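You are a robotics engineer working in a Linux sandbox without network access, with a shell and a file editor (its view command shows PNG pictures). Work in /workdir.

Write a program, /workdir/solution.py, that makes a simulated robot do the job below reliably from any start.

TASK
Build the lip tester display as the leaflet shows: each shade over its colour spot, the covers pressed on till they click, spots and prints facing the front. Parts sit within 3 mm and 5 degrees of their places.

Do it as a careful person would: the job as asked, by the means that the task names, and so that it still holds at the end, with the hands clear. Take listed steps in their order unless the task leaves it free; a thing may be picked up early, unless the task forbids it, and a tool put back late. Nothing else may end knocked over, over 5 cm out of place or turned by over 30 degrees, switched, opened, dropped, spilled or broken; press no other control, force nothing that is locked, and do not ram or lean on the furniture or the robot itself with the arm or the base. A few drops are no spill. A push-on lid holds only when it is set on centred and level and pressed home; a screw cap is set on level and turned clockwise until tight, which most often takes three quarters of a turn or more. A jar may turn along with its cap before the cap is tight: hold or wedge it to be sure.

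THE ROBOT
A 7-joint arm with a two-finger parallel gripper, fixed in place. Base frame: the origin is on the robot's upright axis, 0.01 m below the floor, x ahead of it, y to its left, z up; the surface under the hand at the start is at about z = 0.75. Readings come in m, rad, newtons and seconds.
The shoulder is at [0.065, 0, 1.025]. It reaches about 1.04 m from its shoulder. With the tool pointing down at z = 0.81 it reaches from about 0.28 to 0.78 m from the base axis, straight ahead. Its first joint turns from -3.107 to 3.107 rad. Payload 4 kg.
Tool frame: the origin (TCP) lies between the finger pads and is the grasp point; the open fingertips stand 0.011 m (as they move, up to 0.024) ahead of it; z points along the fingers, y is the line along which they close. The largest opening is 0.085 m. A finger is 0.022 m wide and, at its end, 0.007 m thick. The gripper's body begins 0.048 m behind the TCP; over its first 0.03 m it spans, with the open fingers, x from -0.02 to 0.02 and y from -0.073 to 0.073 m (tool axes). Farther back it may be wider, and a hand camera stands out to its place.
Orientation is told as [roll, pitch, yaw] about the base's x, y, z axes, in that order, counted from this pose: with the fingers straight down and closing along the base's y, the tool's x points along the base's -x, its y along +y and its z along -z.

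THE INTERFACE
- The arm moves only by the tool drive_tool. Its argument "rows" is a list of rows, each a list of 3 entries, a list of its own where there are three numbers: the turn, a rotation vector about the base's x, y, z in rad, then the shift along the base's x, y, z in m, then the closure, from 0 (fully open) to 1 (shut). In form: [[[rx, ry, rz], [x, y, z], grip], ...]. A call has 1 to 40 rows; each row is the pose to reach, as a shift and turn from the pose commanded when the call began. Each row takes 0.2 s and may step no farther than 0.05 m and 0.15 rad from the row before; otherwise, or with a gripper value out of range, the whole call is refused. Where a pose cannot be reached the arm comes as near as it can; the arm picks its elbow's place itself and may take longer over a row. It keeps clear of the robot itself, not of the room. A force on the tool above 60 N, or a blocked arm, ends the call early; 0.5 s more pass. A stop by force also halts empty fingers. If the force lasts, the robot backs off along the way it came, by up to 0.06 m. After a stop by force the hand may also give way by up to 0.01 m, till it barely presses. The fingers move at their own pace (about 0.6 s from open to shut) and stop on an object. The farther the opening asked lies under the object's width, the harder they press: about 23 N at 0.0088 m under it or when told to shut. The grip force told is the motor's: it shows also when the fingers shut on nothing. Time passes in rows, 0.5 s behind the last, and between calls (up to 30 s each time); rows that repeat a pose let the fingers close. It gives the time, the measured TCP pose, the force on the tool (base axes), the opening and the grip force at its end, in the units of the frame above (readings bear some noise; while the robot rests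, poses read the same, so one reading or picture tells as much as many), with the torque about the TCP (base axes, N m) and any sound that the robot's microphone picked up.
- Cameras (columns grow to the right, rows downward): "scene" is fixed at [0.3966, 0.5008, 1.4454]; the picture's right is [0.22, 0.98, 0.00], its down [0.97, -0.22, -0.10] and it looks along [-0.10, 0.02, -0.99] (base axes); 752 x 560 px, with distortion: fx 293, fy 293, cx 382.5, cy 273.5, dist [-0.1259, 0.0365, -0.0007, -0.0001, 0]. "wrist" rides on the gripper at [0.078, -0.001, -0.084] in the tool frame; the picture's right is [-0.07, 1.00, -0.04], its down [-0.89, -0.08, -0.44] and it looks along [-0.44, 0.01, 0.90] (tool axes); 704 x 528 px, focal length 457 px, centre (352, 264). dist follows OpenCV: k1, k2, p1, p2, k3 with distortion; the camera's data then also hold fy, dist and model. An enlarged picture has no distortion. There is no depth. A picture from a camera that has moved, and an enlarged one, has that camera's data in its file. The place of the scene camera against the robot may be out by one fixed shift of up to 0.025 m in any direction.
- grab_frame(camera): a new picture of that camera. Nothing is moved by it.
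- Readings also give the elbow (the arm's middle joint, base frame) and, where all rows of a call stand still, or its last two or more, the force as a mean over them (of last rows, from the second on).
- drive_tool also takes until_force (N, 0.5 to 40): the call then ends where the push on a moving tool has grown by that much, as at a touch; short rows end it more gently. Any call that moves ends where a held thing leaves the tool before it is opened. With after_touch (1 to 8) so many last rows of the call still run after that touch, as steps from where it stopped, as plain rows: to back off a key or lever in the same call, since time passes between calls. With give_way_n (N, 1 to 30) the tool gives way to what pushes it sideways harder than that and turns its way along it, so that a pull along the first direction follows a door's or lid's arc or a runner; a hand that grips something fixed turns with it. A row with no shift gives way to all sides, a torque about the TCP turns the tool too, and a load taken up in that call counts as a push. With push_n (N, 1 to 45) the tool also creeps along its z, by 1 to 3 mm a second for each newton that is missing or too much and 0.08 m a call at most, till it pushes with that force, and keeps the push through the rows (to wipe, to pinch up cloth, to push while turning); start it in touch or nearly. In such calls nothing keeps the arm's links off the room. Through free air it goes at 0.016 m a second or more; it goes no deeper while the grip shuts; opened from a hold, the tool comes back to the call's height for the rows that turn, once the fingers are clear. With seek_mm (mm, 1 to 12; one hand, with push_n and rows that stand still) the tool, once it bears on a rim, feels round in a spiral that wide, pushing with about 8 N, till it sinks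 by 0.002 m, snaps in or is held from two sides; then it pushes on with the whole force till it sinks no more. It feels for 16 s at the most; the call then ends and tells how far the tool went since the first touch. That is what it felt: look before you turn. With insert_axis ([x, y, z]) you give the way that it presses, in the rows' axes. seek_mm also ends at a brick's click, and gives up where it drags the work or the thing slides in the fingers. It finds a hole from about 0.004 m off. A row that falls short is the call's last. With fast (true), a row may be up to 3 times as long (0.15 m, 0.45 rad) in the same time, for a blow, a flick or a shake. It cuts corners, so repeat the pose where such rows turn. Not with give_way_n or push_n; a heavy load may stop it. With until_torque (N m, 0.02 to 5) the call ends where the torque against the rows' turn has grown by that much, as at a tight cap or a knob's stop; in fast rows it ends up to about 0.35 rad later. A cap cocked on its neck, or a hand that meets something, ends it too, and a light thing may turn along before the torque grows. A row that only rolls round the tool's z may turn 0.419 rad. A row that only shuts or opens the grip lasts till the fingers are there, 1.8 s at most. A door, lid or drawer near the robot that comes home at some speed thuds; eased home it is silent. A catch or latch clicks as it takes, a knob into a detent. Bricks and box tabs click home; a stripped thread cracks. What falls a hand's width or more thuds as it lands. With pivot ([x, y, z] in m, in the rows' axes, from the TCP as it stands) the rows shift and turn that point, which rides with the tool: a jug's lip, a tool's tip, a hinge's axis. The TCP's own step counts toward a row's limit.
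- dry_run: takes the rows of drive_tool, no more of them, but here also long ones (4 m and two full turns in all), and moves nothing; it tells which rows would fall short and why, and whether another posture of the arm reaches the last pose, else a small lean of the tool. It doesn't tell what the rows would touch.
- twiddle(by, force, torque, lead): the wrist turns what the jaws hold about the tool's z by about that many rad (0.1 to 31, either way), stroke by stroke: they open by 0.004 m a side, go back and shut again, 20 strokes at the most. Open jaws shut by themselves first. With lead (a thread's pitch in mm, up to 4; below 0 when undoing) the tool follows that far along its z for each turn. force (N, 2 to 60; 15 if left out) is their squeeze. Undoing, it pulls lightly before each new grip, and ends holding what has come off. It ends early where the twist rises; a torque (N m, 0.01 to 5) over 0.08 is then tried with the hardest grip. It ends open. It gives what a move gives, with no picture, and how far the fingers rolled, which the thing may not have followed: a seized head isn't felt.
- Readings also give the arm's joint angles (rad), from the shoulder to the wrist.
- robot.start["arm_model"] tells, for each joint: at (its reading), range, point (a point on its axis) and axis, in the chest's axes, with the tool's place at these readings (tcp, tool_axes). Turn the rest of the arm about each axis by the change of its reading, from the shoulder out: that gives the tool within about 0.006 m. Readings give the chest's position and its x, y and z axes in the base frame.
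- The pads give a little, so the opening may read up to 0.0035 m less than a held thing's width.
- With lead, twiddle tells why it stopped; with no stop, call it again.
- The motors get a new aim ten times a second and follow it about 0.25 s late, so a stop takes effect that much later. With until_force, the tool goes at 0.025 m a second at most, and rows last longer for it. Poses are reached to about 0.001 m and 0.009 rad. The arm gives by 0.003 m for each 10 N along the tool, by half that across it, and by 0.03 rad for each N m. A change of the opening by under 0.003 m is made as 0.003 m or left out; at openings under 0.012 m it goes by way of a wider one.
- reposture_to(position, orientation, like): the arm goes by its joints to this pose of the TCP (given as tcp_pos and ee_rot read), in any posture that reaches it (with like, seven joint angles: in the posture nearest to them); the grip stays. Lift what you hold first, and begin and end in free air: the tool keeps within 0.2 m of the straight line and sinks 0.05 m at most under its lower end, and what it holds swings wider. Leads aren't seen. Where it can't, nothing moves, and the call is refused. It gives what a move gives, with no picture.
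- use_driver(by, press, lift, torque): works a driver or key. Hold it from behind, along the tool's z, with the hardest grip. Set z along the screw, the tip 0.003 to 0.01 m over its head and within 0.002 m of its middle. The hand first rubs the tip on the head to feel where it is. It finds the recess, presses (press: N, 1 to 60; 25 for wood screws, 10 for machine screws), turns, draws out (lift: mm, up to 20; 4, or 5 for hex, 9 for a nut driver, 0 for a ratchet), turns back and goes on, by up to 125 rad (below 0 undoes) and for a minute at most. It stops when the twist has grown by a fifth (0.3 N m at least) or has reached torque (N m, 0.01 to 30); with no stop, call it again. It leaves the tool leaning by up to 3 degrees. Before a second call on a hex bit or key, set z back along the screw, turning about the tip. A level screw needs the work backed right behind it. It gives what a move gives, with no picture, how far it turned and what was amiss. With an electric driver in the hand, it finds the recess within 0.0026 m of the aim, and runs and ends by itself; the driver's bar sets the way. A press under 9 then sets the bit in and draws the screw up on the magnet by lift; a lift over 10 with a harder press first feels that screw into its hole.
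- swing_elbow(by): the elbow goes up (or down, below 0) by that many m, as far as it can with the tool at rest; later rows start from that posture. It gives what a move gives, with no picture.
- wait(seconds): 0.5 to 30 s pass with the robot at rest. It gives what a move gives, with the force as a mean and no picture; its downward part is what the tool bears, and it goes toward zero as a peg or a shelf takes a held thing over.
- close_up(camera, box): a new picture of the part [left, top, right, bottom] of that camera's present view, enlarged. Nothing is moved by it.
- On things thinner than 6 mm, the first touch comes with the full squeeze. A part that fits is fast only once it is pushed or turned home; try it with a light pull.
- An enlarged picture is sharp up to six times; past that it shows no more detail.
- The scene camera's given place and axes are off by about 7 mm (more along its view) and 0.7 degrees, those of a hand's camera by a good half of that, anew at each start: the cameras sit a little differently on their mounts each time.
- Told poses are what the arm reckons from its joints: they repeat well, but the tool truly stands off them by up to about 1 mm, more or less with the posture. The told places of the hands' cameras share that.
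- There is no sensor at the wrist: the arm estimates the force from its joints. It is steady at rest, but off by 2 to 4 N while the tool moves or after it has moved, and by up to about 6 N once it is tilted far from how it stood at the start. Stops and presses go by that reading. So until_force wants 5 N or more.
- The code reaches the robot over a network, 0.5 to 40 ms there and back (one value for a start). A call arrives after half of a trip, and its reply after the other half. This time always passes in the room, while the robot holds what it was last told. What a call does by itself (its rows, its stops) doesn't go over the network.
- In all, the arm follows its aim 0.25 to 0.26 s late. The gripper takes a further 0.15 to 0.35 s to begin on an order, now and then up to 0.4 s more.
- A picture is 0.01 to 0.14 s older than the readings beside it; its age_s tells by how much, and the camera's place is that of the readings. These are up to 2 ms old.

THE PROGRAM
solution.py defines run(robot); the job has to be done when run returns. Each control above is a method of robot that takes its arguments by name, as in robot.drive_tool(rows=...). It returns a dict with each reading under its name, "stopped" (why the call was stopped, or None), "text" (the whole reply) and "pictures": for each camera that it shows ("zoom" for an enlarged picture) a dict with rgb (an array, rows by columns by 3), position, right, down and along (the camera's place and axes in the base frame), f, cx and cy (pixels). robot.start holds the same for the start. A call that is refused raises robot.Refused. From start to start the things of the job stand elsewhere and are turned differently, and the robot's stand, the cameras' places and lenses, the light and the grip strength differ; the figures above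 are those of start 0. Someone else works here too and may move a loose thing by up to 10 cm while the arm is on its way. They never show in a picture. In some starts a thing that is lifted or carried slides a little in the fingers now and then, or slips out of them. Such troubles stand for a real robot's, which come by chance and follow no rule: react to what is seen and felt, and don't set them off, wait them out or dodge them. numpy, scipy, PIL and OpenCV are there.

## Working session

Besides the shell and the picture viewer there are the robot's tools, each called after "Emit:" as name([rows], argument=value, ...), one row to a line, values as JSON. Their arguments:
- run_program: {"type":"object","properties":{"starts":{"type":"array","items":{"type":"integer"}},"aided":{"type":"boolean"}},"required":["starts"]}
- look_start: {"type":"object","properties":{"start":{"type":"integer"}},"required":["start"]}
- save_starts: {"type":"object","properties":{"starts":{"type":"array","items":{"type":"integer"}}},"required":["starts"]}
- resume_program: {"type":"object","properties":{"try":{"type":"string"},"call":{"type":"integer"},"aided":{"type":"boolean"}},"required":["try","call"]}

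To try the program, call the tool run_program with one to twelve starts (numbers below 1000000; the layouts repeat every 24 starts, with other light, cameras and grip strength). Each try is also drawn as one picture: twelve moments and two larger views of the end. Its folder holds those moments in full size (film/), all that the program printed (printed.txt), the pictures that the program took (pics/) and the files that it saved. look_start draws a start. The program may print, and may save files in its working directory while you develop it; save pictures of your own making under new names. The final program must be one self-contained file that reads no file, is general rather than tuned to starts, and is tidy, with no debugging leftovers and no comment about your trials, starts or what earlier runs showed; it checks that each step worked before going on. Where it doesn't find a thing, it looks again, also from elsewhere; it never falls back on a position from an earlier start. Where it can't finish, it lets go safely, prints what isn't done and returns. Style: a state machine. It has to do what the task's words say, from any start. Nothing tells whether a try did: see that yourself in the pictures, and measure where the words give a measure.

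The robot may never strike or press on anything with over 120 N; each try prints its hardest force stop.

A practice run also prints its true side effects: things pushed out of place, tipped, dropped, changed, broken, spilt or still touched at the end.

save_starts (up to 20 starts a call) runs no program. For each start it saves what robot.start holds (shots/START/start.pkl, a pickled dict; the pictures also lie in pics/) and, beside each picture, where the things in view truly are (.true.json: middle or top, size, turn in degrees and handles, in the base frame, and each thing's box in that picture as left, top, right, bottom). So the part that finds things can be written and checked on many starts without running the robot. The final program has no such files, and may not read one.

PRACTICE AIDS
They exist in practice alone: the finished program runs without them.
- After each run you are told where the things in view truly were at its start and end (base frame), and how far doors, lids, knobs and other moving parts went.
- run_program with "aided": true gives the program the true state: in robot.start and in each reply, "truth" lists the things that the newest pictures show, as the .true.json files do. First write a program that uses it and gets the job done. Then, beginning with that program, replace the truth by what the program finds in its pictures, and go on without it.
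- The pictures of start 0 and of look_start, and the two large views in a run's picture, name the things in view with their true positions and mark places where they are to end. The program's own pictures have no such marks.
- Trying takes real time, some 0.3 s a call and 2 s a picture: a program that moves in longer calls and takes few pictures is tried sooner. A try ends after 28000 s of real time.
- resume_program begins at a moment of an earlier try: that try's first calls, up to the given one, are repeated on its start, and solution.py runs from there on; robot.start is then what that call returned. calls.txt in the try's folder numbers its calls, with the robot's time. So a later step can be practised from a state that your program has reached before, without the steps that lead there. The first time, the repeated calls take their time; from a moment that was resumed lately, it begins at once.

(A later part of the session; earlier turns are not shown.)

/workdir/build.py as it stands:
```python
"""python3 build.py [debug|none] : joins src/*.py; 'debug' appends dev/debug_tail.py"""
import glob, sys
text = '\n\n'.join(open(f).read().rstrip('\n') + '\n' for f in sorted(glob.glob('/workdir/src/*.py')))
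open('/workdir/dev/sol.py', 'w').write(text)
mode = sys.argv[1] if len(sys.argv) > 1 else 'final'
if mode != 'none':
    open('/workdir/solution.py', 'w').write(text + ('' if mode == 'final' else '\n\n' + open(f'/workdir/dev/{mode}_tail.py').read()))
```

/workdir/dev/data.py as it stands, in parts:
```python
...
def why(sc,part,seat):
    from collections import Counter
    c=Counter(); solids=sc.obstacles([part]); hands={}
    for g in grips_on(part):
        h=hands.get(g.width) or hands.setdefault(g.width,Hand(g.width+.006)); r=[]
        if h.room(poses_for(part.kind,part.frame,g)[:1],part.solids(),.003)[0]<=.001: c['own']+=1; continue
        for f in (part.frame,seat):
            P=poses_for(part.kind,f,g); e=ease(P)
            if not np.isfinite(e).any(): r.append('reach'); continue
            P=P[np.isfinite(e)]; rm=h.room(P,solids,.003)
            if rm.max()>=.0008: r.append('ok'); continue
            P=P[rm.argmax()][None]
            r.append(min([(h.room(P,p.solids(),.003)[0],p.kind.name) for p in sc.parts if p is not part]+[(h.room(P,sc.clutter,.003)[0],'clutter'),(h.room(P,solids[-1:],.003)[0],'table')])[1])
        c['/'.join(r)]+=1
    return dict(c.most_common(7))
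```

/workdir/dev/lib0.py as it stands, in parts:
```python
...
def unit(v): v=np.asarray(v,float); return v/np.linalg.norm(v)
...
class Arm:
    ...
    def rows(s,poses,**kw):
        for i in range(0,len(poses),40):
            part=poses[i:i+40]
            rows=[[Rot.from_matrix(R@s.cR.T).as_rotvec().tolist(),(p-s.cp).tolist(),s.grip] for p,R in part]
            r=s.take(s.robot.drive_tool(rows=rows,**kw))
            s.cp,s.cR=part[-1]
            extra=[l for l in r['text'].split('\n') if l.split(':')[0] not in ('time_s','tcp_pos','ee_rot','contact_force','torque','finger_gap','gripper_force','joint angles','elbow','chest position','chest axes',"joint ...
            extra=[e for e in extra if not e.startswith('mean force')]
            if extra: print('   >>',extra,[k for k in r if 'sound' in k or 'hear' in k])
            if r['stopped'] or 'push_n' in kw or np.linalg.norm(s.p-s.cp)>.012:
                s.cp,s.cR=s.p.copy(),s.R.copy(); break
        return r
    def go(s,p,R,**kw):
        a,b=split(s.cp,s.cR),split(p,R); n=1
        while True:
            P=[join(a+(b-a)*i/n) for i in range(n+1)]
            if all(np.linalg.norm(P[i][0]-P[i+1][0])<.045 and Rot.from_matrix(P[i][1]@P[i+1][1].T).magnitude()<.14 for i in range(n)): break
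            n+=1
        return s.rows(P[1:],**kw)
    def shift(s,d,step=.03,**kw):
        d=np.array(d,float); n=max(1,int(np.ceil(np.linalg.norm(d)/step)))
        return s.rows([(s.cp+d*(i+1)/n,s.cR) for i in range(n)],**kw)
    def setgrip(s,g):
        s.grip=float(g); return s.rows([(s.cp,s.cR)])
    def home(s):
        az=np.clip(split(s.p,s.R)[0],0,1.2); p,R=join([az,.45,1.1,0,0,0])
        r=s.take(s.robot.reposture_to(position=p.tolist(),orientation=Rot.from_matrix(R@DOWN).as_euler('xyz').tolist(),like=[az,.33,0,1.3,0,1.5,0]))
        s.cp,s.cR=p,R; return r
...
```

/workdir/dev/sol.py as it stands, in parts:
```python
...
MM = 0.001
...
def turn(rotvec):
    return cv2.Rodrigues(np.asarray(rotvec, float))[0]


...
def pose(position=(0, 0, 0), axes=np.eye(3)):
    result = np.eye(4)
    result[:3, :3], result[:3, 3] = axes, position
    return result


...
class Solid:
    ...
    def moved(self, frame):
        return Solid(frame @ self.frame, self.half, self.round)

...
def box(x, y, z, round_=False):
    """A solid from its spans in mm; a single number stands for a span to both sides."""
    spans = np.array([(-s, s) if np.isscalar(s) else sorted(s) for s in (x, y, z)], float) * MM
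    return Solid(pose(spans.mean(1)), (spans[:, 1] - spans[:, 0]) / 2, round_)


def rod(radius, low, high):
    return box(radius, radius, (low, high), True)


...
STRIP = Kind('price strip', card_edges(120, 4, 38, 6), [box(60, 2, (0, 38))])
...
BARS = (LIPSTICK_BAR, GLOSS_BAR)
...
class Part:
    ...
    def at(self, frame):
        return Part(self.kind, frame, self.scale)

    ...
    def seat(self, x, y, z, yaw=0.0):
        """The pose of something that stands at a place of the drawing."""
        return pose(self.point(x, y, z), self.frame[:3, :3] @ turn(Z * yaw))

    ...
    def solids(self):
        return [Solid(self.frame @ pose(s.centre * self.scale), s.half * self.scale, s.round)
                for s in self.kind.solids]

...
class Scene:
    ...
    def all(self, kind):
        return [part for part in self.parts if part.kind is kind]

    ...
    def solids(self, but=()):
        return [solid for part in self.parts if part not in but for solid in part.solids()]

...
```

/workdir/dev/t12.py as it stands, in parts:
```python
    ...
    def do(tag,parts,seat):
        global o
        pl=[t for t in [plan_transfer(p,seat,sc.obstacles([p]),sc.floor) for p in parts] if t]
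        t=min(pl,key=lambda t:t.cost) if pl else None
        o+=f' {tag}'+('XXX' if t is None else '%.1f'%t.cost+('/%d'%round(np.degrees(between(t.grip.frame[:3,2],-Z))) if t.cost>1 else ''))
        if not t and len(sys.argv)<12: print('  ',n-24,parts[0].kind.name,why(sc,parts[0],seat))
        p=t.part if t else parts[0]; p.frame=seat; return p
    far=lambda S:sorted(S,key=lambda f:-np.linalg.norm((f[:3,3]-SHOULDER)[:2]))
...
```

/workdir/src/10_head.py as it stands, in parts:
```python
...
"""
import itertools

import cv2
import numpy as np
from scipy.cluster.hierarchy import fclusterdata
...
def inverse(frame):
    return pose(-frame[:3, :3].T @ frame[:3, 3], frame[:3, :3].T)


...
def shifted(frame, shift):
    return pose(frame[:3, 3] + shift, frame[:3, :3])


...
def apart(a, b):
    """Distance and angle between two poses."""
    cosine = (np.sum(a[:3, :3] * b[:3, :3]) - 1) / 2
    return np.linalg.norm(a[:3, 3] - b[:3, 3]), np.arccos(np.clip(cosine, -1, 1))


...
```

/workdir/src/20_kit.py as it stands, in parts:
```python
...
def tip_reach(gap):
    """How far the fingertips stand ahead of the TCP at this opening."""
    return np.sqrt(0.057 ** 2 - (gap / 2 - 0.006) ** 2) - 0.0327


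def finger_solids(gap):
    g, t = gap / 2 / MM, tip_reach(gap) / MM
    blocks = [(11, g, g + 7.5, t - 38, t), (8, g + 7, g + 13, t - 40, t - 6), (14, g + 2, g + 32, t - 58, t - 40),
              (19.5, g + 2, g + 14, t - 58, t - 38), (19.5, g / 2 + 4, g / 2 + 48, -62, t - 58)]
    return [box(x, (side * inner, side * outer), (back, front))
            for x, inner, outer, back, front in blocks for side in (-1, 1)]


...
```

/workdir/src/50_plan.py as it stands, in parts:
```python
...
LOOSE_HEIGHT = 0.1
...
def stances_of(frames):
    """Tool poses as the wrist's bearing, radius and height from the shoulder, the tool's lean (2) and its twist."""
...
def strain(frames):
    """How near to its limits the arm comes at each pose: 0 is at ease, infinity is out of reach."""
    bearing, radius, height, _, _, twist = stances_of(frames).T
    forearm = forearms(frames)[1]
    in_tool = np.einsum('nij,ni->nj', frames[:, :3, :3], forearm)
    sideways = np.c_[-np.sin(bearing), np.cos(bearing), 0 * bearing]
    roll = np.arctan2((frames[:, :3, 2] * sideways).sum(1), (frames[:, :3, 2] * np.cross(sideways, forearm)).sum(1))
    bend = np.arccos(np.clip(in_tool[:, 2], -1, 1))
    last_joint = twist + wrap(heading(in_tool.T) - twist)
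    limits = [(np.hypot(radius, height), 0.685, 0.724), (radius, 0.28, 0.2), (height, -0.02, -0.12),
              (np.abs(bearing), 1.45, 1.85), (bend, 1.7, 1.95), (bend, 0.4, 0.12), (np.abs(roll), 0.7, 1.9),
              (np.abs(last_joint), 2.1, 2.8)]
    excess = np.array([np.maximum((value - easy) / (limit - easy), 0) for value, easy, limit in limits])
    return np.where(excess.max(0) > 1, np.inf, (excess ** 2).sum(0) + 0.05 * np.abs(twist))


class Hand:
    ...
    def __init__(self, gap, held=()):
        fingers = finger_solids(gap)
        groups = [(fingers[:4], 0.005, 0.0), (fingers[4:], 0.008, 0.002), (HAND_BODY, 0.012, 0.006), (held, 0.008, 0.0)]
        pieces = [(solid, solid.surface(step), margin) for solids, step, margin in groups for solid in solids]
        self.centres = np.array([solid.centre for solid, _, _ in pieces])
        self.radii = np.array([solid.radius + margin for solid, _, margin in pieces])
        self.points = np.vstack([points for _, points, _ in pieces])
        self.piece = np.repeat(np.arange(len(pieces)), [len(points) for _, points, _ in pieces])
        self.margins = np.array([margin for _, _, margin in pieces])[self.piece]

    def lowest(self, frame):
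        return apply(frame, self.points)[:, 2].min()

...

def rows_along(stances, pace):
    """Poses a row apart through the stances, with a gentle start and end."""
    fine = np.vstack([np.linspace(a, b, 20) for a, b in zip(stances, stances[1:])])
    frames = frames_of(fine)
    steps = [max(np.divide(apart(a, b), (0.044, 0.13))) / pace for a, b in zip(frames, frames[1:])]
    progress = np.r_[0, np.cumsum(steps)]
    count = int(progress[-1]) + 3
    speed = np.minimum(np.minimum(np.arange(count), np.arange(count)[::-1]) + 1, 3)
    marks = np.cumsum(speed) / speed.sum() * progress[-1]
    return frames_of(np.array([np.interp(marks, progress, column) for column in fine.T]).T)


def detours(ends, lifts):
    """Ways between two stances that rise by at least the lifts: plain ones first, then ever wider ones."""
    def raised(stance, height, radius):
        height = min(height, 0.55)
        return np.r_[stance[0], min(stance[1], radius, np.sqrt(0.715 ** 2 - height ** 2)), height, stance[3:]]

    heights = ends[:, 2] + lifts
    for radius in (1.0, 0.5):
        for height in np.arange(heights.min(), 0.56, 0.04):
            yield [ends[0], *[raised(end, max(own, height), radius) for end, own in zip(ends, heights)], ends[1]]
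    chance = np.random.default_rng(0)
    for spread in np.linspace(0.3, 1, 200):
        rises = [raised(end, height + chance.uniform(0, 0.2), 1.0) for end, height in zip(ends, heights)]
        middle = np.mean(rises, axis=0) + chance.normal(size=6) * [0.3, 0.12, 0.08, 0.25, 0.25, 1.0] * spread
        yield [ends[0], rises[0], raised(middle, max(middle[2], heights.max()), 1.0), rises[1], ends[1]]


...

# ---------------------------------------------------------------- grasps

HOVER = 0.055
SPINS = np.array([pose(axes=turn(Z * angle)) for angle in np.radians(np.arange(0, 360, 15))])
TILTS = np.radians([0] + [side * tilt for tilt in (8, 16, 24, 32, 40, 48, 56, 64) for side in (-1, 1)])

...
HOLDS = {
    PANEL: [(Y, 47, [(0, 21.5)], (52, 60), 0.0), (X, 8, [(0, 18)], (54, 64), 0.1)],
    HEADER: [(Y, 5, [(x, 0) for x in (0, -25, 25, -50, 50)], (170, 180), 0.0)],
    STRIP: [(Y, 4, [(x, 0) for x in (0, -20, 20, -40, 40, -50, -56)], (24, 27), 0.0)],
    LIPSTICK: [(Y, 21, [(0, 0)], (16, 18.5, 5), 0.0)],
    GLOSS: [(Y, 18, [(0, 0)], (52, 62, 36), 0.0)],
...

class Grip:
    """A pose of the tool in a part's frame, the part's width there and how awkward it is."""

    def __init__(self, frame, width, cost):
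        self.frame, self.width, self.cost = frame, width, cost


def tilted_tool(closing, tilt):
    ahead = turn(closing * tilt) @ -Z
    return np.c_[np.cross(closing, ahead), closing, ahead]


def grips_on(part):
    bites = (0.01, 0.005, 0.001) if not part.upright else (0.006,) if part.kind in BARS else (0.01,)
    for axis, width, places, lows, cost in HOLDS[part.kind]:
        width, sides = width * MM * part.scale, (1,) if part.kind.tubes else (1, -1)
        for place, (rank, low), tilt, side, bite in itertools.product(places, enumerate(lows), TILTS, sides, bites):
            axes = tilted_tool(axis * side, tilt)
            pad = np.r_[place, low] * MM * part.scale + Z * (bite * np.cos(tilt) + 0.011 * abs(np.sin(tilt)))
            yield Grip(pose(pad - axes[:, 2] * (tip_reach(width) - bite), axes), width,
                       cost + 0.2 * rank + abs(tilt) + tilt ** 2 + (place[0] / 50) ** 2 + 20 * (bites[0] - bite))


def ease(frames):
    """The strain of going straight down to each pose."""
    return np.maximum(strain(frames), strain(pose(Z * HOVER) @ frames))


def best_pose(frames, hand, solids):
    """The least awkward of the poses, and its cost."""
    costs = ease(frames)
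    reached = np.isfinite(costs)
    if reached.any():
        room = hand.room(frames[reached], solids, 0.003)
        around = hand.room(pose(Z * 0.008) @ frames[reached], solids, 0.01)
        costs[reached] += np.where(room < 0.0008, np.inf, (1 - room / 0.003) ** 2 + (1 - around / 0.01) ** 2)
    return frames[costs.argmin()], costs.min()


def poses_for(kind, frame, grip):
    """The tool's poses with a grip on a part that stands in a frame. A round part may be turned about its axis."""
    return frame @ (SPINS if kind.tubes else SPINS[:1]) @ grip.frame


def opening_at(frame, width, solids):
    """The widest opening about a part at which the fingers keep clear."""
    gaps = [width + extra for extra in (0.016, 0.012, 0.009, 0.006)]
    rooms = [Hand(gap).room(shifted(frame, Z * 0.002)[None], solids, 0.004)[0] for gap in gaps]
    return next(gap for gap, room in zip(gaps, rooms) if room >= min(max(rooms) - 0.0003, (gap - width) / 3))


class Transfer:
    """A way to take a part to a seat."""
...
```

View /tmp/a.png

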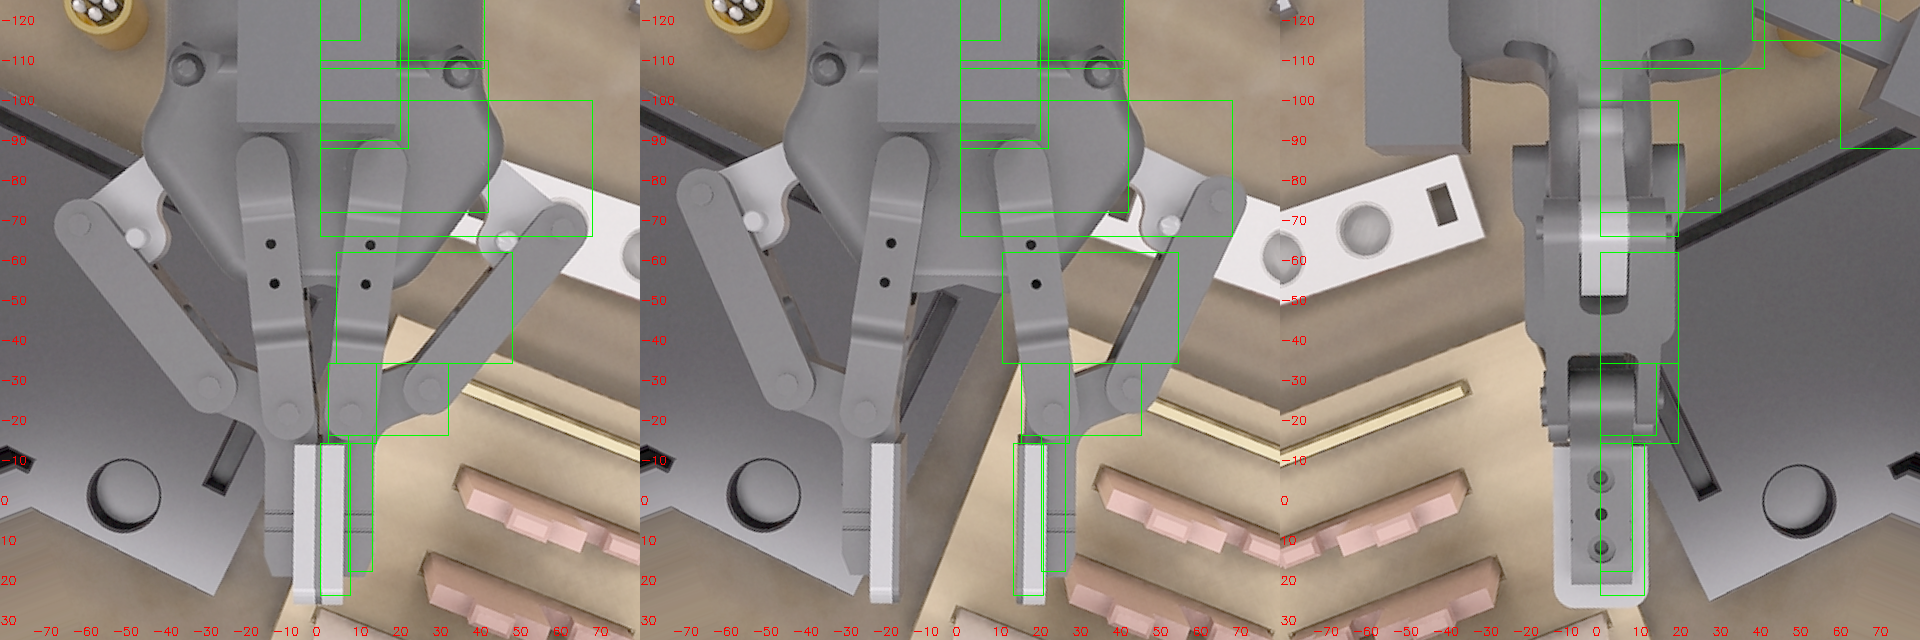

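```bash
cd /workdir; cat > solution.py <<'E'
import sys; sys.path.insert(0,'/workdir/dev')
from lib0 import *
def run(robot):
    a=Arm(robot); a.home(); Z0=[t for t in robot.start['truth'] if t['name']=='display base'][0]['foot_top_z'][0]
    n=unit([.834,.552,0]); e=np.array([.27,.435,0]); z=np.array([0,0,-1.]); a.setgrip(1)
    for name,y in (('y',n),('x',np.cross([0,0,1.],-n))):
        R=np.array([np.cross(y,z),y,z]).T
        a.go(np.r_[a.cp[:2],.95],a.cR); a.go(e-n*.05+[0,0,.95],R)
        for d in (4,12,20,28,36,44,52,62,75) if name=='y' else (4,30,44,56,68):
            a.shift([0,0,Z0+.0243-d*1e-3-a.p[2]],until_force=8)
            a.shift(n*.07,.002,until_force=6); F=np.array(a.r['contact_force'])
            print(name,d,'%.1f'%((a.p-e)@n*1e3),'F %.1f %.1f'%(F@n,F[2]))
            a.shift(-n*.03)
    a.shift([0,0,.25])
E
sed -i "s/            if extra: print/            if extra and 0: print/" dev/lib0.py
```

```text
(no output)
```

Emit:
run_program(starts=[19], aided=true)

```text
start 19: the program ran to its end; ended at 112 s after 49 calls; force stops 0; side effects: none; picture: runs/015_start19/film.png
truly, at the start (base frame, m): display base middle [0.523, 0.542, 0.745], turned 114.0 degrees; stepped side panel middle [0.415, 0.78, 0.779], turned -123.0 degrees; stepped side panel middle [0.395, 0.75, 0.779], turned 57.0 degrees; lipstick bar middle [0.254, 0.56, 0.742], turned -39.0 degrees; gloss bar middle [0.309, 0.678, 0.742], turned -49.0 degrees; header card middle [0.434, 0.809, 0.832], turned 147.0 degrees; price strip middle [0.376, 0.721, 0.756], turned -33.0 degrees; matt lipstick middle [0.34, 0.434, 0.765], turned 15.0 degrees; matt lipstick middle [0.459, 0.201, 0.765], turned 147.0 degrees; matt lipstick middle [0.544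, 0.189, 0.765], turned 29.0 degrees; matt lipstick middle [0.403, 0.318, 0.765], turned -159.0 degrees; sealed lip gloss middle [0.652, 0.393, 0.777], turned -96.0 degrees; sealed lip gloss middle [0.692, 0.325, 0.777], turned -172.0 degrees; sealed lip gloss middle [0.672, 0.359, 0.777], turned -174.0 degrees; sealed lip gloss middle [0.711, 0.291, 0.777], turned 0.0 degrees; wand cup middle [0.388, 0.41, 0.763], turned 60.0 degrees
truly, at the end (base frame, m): display base middle [0.523, 0.542, 0.745], turned 114.0 degrees; stepped side panel middle [0.415, 0.78, 0.779], turned -123.0 degrees; stepped side panel middle [0.395, 0.75, 0.779], turned 57.0 degrees; lipstick bar middle [0.254, 0.56, 0.742], turned -39.0 degrees; gloss bar middle [0.309, 0.678, 0.742], turned -49.0 degrees; header card middle [0.434, 0.809, 0.832], turned 147.0 degrees; price strip middle [0.376, 0.721, 0.756], turned -33.0 degrees; matt lipstick middle [0.34, 0.434, 0.765], turned 15.0 degrees; matt lipstick middle [0.544, 0.189, 0.765], turned 29.0 degrees; matt lipstick middle [0.403, 0.318, 0.765], turned -159.0 degrees; sealed lip gloss middle [0.652, 0.393, 0.777], turned -96.0 degrees; sealed lip gloss middle [0.692, 0.325, 0.777], turned -172.0 degrees; sealed lip gloss middle [0.672, 0.359, 0.777], turned -174.0 degrees; sealed lip gloss middle [0.711, 0.291, 0.777], turned 0.0 degrees; wand cup middle [0.388, 0.41, 0.763], turned 60.0 degrees; lipstick cover middle [0.552, 0.227, 0.743], turned -159.0 degrees
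y 4 -21.2 F -2.1 -0.2
y 12 -27.7 F -1.2 -0.5
y 20 -27.7 F -0.8 0.2
y 28 -27.6 F -2.1 -0.5
y 36 -28.7 F -0.5 -0.6
y 44 -38.8 F -0.3 -0.5
y 52 -49.1 F -0.3 -0.7
y 62 -57.3 F -0.5 -0.6
y 75 -67.7 F -1.5 0.7
x 4 -26.2 F 0.1 0.1
x 30 -26.0 F -0.8 -0.2
x 44 -28.7 F -1.9 -0.6
x 56 -29.1 F -2.2 -0.5
x 68 -32.2 F -1.8 0.0
```

```bash
cd /workdir
python3 - <<'E'
s=open('src/20_kit.py').read()
i=s.index('def finger_solids')
s=s[:i]+'''def link(a, b, width):
    """A bar of the finger's linkage between two joints (y, z)."""
    a, b = np.r_[0, a] * MM, np.r_[0, b] * MM
    along = unit(b - a)
    return box(width, 6.5, (-4, np.linalg.norm(b - a) / MM + 4)).moved(pose(a, np.c_[X, np.cross(along, X), along]))


def finger_solids(gap):
    g, t = gap / 2 / MM, tip_reach(gap) / MM
    root, inner, outer = np.array([(13.2, -77.5), (g + 7.5, t - 44.5), (g + 25.5, t - 51)])
    knuckle = [np.interp(g, (0, 13.5, 42.5), places) for places in ((55.5, 59.5, 64), (-63.7, -70, -87.6))]
    finger = [box(11, (g, g + 7.5), (t - 37.5, t)), box(7.5, (g + 7, g + 13.3), (t - 40, t - 7)),
              link(inner, outer, 14), link(inner, (2 * inner + root) / 3, 14), link((3 * inner + 2 * root) / 5, root, 19.5),
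              link(outer, knuckle, 14), link(knuckle, (35, -87), 7)]
    return [solid.moved(pose(axes=turn(Z * angle))) for solid in finger for angle in (0, np.pi)]


HAND_BODY = [box(15, 24, (-64, -49)), box(20, 43, (-100, -64)), box(30, 36, (-100, -78)), rod(41, -340, -96),
             box((60, 102), 22, (-135, -88)), box((38, 70), 10, (-142, -115)), box((38, 86), 47, (-180, -145)),
             box((-56, -28), 20, (-130, -86))]
'''
open('src/20_kit.py','w').write(s)
s=open('src/50_plan.py').read()
s=s.replace("(fingers[4:], 0.008, 0.002), (HAND_BODY, 0.012, 0.006)","(fingers[4:], 0.007, 0.001), (HAND_BODY, 0.012, 0.004)")
s=s.replace("0.685, 0.724)","0.69, 0.729)").replace("(16, 18.5, 5)","(16, 18.5, 21, 5)").replace("(0, -20, 20, -40, 40, -50, -56)","(0, -20, 20, -40, 40, -48, -54, -59)")
s=s.replace("(8, 16, 24, 32, 40, 48, 56, 64)","(5, 10, 16, 24, 32, 40, 48, 56, 64)")
open('src/50_plan.py','w').write(s)
E
python3 build.py none; cd dev; sed -i 's/ and len(sys.argv)<12//; s/most_common(7)/most_common(4)/' t12.py data.py; sed -i "s/if not t: print/if not t and parts[0].kind not in (HEADER,): print/" t12.py
export OMP_NUM_THREADS=1; (python3 t12.py $(seq 24 35) > /tmp/o1 2>&1 &  python3 t12.py $(seq 36 47) > /tmp/o2 2>&1; wait); cat /tmp/o1 /tmp/o2 | sed -E 's/ ([A-Z]?)0\.[0-9]/\1./g'
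```

```text
0P. P1.0/24B.. L1.1/24...G....C....U. S2.3/0 H2.8/56 t13
   1 price strip {'reach/reach': 275, 'ok/cover': 182, 'reach/cover': 52, 'ok/reach': 40}
1P. P1.3/24B..L....G....C... 2.1/48U. SXXX HXXX t13
   2 price strip {'ok/cover': 252, 'reach/ok': 142, 'reach/cover': 106, 'reach/lipstick bar': 34}
2P. P1.0B..L....G....C....U. SXXX H3.4/56 t15
   3 cover {'reach/ok': 99, 'table/lip gloss': 23, 'table/header card': 22, 'table/ok': 15}
3P.P.B..L....G....C. XXXU. S1.2/16H. t9
4P. P2.3/16B..L....G....C.. 3.3/56 4.1/64U. S2.2/0 HXXX t8
   5 price strip {'reach/reach': 288, 'ok/cover': 130, 'reach/cover': 92, 'ok/reach': 38}
5P. P1.4/24B..L....G....C....U. SXXX HXXX t13
   6 cover {'reach/ok': 136, 'wand cup/ok': 25, 'table/ok': 5, 'gloss bar/ok': 4}
   6 price strip {'reach/cover': 304, 'reach/reach': 219, 'ok/cover': 32, 'reach/ok': 28}
6 P1.2/32 P1.4/24B..L....G....C... XXXU. SXXX HXXX t12
   7 cover {'reach/ok': 81, 'display base/ok': 54, 'table/ok': 27, 'lipstick bar/ok': 9}
7P.P.B..L....G....C.. 1.7/40 XXXU. S2.8/0 HXXX t16
   8 cover {'reach/ok': 116, 'own': 16, 'gloss bar/ok': 7, 'cover/cover': 6}
8P. P1.1/24B..L....G....C. XXX 4.1/64U. S1.7/0 HXXX t8
   9 side panel {'reach/ok': 50, 'reach/reach': 48, 'header card/reach': 28, 'ok/reach': 22}
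   9 price strip {'reach/cover': 130, 'reach/reach': 128, 'ok/reach': 123, 'ok/cover': 92}
9 PXXXP.B..L....G....C... 3.0/56U. SXXX H2.6/48 t19
10P. P1.0B..L....G....C... 2.3/48U. S1.6/0 H3.9/40 t12
11P.P.B..L....G....C... 2.4/56U. S1.6/5 HXXX t14
   12 cover {'reach/ok': 115, 'display base/ok': 16, 'lipstick bar/ok': 15, 'lipstick/ok': 14}
12P. P1.6/32B..L....G....C... XXXU. S2.3/0 HXXX t11
13P.P.B..L....G....C...U. S1.8/0 H1.6/32 t12
   14 price strip {'ok/cover': 232, 'reach/cover': 142, 'reach/ok': 100, 'reach/reach': 99}
14P. P1.1/16B..L....G....C....U. SXXXH. t15
   15 cover {'reach/ok': 126, 'tester tray/ok': 40, 'table/ok': 5}
15P.P.B..L....G....C.. 1.5/32 XXXU. S1.2/16H. t19
   16 cover {'reach/ok': 99, 'table/ok': 39, 'display base/ok': 14, 'lipstick bar/ok': 12}
   16 price strip {'reach/reach': 160, 'ok/cover': 154, 'ok/reach': 88, 'reach/ok': 72}
16P.P.B..L....G....C. XXXU. SXXX H1.8/40 t12
   17 price strip {'reach/reach': 343, 'ok/cover': 196, 'ok/reach': 44, 'reach/cover': 18}
17 P1.2/24P.B..L....G....C... 3.4/64U. SXXX HXXX t12
18P.P.B..L....G....C...U. S1.4/5H. t10
   19 side panel {'reach/ok': 82, 'reach/reach': 57, 'ok/reach': 9, 'reach/cover': 4}
   19 wand cup {'ok/cover': 28, 'ok/reach': 20, 'ok/lip gloss': 12, 'ok/gloss bar': 10}
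   19 price strip {'reach/reach': 401, 'reach/ok': 104, 'reach/cover': 64, 'reach/lipstick bar': 19}
19P. PXXXB. 1.4/5L....G....C. 1.2/16 1.1/10 UXXX SXXX HXXX t8
20P. P1.5/16B..L....G....C...U. S2.4/0 H1.0 t8
   21 side panel {'reach/ok': 58, 'header card/ok': 42, 'reach/reach': 40, 'header card/reach': 11}
21P. PXXXB..L....G....C....U. S1.4/10 HXXX t10
22P.P.B..L....G....C... 2.7/48U. S1.4/10 H1.2/32 t10
23P.P. B1.0/32. L1.2/24...G....C... 2.8/64U. S1.1/16H. t8
```

```bash
cd /workdir
python3 - <<'E'
s=open('src/50_plan.py').read()
i=s.index('def detours'); j=s.index('# ---------------------------------------------------------------- grasps')
s=s[:i]+'''def raised(stance, height, radius=1.0):
    height = min(height, 0.55)
    return np.r_[stance[0], min(stance[1], radius, np.sqrt(0.72 ** 2 - height ** 2)), height, stance[3:]]


def route(start, goal, hand, solids, floor):
    """Stances that lead from one pose to another in reach and clear of everything, or None."""
    frames = np.array([start, goal])
    ends, room = stances_of(frames), hand.room(frames, solids, 0.02)

    def free(way):
        path = rows_along(way, 0.5)
        away = np.linalg.norm(path[:, None, :3, 3] - frames[:, :3, 3], axis=2)
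        needed = np.minimum((np.minimum(room - 0.002, 0.01) + 0.05 * away).min(1), 0.018)
        return (np.isfinite(strain(path)[away[:, 0] > 0.02]).all()
                and all((hand.room(path[i::3], solids, 0.02) >= needed[i::3]).all() for i in range(3)))

    def climb(end):
        top = np.r_[min(end[0], 1.4), 0.46, 0.5, 0, 0, np.clip(end[5], -2.6, 2.6)]
        steps = np.random.default_rng(0).normal(size=(80, 6)) * [0.2, 0.08, 0.08, 0.15, 0.2, 0.2]
        exits = (raised(end + step, end[2] + step[2] + 0.08) for step in steps * np.linspace(0, 1.5, 80)[:, None])
        return next((way for way in ([end, exit_, top] for exit_ in exits) if free(way)), None)

    if np.linalg.norm((start - goal)[:2, 3]) < 0.03 and apart(start, goal)[1] < 0.3 and free(ends):
        return list(ends)
    least = ends[:, 2] + np.maximum([floor + LOOSE_HEIGHT - hand.lowest(frame) for frame in frames], 0)
    for height in np.arange(min(least.min(), 0.5), 0.56, 0.04):
        way = [ends[0], *[raised(end, max(own, height)) for end, own in zip(ends, least)], ends[1]]
        if free(way):
            return way
    up = climb(ends[0])
    down = up and climb(ends[1])
    return down and up + down[::-1]


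'''+s[j:]
s=s.replace("def raised(stance, height, radius=1.0):","def raised(stance, height):").replace("min(stance[1], radius, np.sqrt","min(stance[1], np.sqrt")
i=s.index('def grips_on')
s=s[:i]+'''def grips_on(part):
    bites, tilts = (0.006,) if part.kind in BARS else (0.01,), TILTS
    if not part.upright:
        bites, tilts = (0.008, 0.004, 0.0), np.r_[TILTS, np.radians([-110, -90, -75, 75, 90, 110])]
    for axis, width, places, lows, cost in HOLDS[part.kind]:
        width, sides = width * MM * part.scale, (1,) if part.kind.tubes else (1, -1)
        for place, (rank, low), tilt, side, bite in itertools.product(places, enumerate(lows), tilts, sides, bites):
            axes = tilted_tool(axis * side, tilt)
            pad = np.r_[place, low] * MM * part.scale + Z * (bite * np.cos(tilt) + 0.011 * abs(np.sin(tilt)))
            slant = abs(tilt) if part.upright else abs(abs(tilt) - np.pi / 2) / 2
            yield Grip(pose(pad - axes[:, 2] * (tip_reach(width) - bite), axes), width,
                       cost + 0.2 * rank + slant + slant ** 2 + (place[0] / 50) ** 2 + 40 * (bites[0] - bite))


def ease(frames):
    """The strain of going straight down to each pose."""
    return np.maximum(strain(frames), strain(pose(Z * HOVER) @ frames))


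def pose_costs(frames, hand, solids):
    """How awkward it is to go straight down to each pose; infinite where it cannot be done."""
    costs = ease(frames)
    reached = np.isfinite(costs)
    if reached.any():
        room = hand.room(frames[reached], solids, 0.003)
        around = hand.room(pose(Z * 0.008) @ frames[reached], solids, 0.01)
        costs[reached] += np.where(room < 0.0008, np.inf, (1 - room / 0.003) ** 2 + (1 - around / 0.01) ** 2)
    return costs


def spun(kind, frame):
    """The poses of a part that come to the same: a round one may be turned about its axis."""
    return frame @ (SPINS if kind.tubes else SPINS[:1])


def releases(part, seat):
    """The poses in which a part may be let go at a seat. The strip may lean in its slot's mouth and slide home."""
    leaning = [seat @ pose(Z * 0.011 * part.scale, turn(X * lean)) for lean in (0.13, 0.16, 0.19) if part.kind is STRIP]
    return np.array([*spun(part.kind, seat), *leaning])


def opening_at(frame, width, solids):
    """The widest opening about a part at which the fingers keep clear."""
    gaps = [width + extra for extra in (0.016, 0.012, 0.009, 0.006)]
    rooms = [Hand(gap).room(shifted(frame, Z * 0.002)[None], solids, 0.004)[0] for gap in gaps]
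    return next(gap for gap, room in zip(gaps, rooms) if room >= min(max(rooms) - 0.0003, (gap - width) / 3))


Transfer = namedtuple('Transfer', 'cost part grip pick release')


def hand_with(part, grip):
    return Hand(grip.width, part.at(inverse(grip.frame)).solids())


def plan_release(part, grip, seat, solids):
    """The cost and pose of the best way to let a part go at a seat."""
    frames = releases(part, seat)
    costs = pose_costs(frames @ grip.frame, empty_hand(grip.width + 0.006), solids)
    costs += 20 * (1 - frames[:, :3, 2] @ seat[:3, 2])
    return costs.min(), frames[costs.argmin()]


def plan_transfer(part, seat, solids, floor):
    """The least awkward transfer of a part to a seat among the solids, or None."""
    grips, found = list(grips_on(part)), []
    bounds = np.array([grip.cost for grip in grips])
    for frames in (spun(part.kind, part.frame), releases(part, seat)):
        bounds += ease(np.vstack([frames @ grip.frame for grip in grips])).reshape(len(grips), -1).min(1)
    for index in np.argsort(bounds):
        if bounds[index] >= min([transfer.cost + 0.2 for transfer in found], default=np.inf):
            break
        grip = grips[index]
        picks, hand = spun(part.kind, part.frame) @ grip.frame, empty_hand(grip.width + 0.006)
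        if hand.room(picks[:1], part.solids(), 0.003)[0] > 0.001:
            costs = pose_costs(picks, hand, solids)
            cost, release = plan_release(part, grip, seat, solids) if np.isfinite(costs).any() else (np.inf, None)
            if np.isfinite(cost):
                found.append(Transfer(grip.cost + costs.min() + cost, part, grip, picks[costs.argmin()], release))
    for transfer in sorted(found, key=lambda transfer: transfer.cost)[:6]:
        ends = pose(Z * HOVER) @ [transfer.pick, transfer.release @ transfer.grip.frame]
        if route(*ends, hand_with(part, transfer.grip), solids, floor):
            return transfer
    return None
'''
s=s.replace('''class Grip:
    """A pose of the tool in a part's frame, the part's width there and how awkward it is."""

    def __init__(self, frame, width, cost):
        self.frame, self.width, self.cost = frame, width, cost
''','''# A pose of the tool in a part's frame, the part's width there and how awkward it is.
Grip = namedtuple('Grip', 'frame width cost')
''').replace("}\n\n\n# A pose","}\n\n# A pose")
s=s.replace("def rows_along","""empty_hand = lru_cache(64)(Hand)


def rows_along""").replace("Hand(gap).room(shifted","empty_hand(gap).room(shifted").replace("(24, 27), 0.0)","(24, 27, 30), 0.0)")
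open('src/50_plan.py','w').write(s)
s=open('src/10_head.py').read()
s=s.replace("import itertools\n","import itertools\nfrom collections import Counter, namedtuple\nfrom functools import lru_cache\n")
open('src/10_head.py','w').write(s)
E
python3 build.py none; cd dev; sed -i "s/not in (HEADER,)/in (STRIP,)/; s/^        p=t.part if t else/        if t and t.part.kind is STRIP: o+='(%d,%d)'%(t.grip.frame[0,3]*1e3,np.degrees(between(t.release[:3,2],Z)))\n        p=t.part if t else/" t12.py
export OMP_NUM_THREADS=1; (python3 t12.py $(seq 24 35) > /tmp/o1 2>&1 &  python3 t12.py $(seq 36 47) > /tmp/o2 2>&1; wait); cat /tmp/o1 /tmp/o2 | sed -E 's/ P.* S/ S/'
```

```text
0 S2.3/0(-61,0) H2.8/56 t8
1 S0.9(23,10) HXXX t5
2 S0.9(1,10) H3.4/56 t6
3 S0.7(0,10) H0.4 t5
4 S0.7(0,10) HXXX t8
5 S1.3/16(23,10) HXXX t7
Traceback (most recent call last):
  File "/workdir/dev/t12.py", line 36, in <module>
    do('U',sc.all(CUP),b.seat(61.6,-54.6,8)); do('S',sc.all(STRIP),b.seat(-40,-61.3,8)); do('H',sc.all(HEADER),b.seat(0,67,8))
                                              ~~^^^^^^^^^^^^^^^^^^^^^^^^^^^^^^^^^^^^^^^
  File "/workdir/dev/t12.py", line 23, in do
    if not t and parts[0].kind in (STRIP,): print('  ',n-24,parts[0].kind.name,why(sc,parts[0],seat))
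                                                                               ~~~^^^^^^^^^^^^^^^^^^
  File "/workdir/dev/data.py", line 35, in why
    if h.room(poses_for(part.kind,part.frame,g)[:1],part.solids(),.003)[0]<=.001: c['own']+=1; continue
              ^^^^^^^^^
NameError: name 'poses_for' is not defined
12 S0.7(0,10) HXXX t7
13 S0.7(0,10) H1.6/32 t5
14 S0.8(0,10) H0.7 t7
15 S0.7(0,10) H0.2 t8
16 S1.1/5(19,10) H1.8/40 t5
17 S1.0(18,10) HXXX t7
18 S0.6(0,10) H0.5 t6
Traceback (most recent call last):
  File "/workdir/dev/t12.py", line 36, in <module>
    do('U',sc.all(CUP),b.seat(61.6,-54.6,8)); do('S',sc.all(STRIP),b.seat(-40,-61.3,8)); do('H',sc.all(HEADER),b.seat(0,67,8))
                                              ~~^^^^^^^^^^^^^^^^^^^^^^^^^^^^^^^^^^^^^^^
  File "/workdir/dev/t12.py", line 23, in do
    if not t and parts[0].kind in (STRIP,): print('  ',n-24,parts[0].kind.name,why(sc,parts[0],seat))
                                                                               ~~~^^^^^^^^^^^^^^^^^^
  File "/workdir/dev/data.py", line 35, in why
    if h.room(poses_for(part.kind,part.frame,g)[:1],part.solids(),.003)[0]<=.001: c['own']+=1; continue
              ^^^^^^^^^
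NameError: name 'poses_for' is not defined
```

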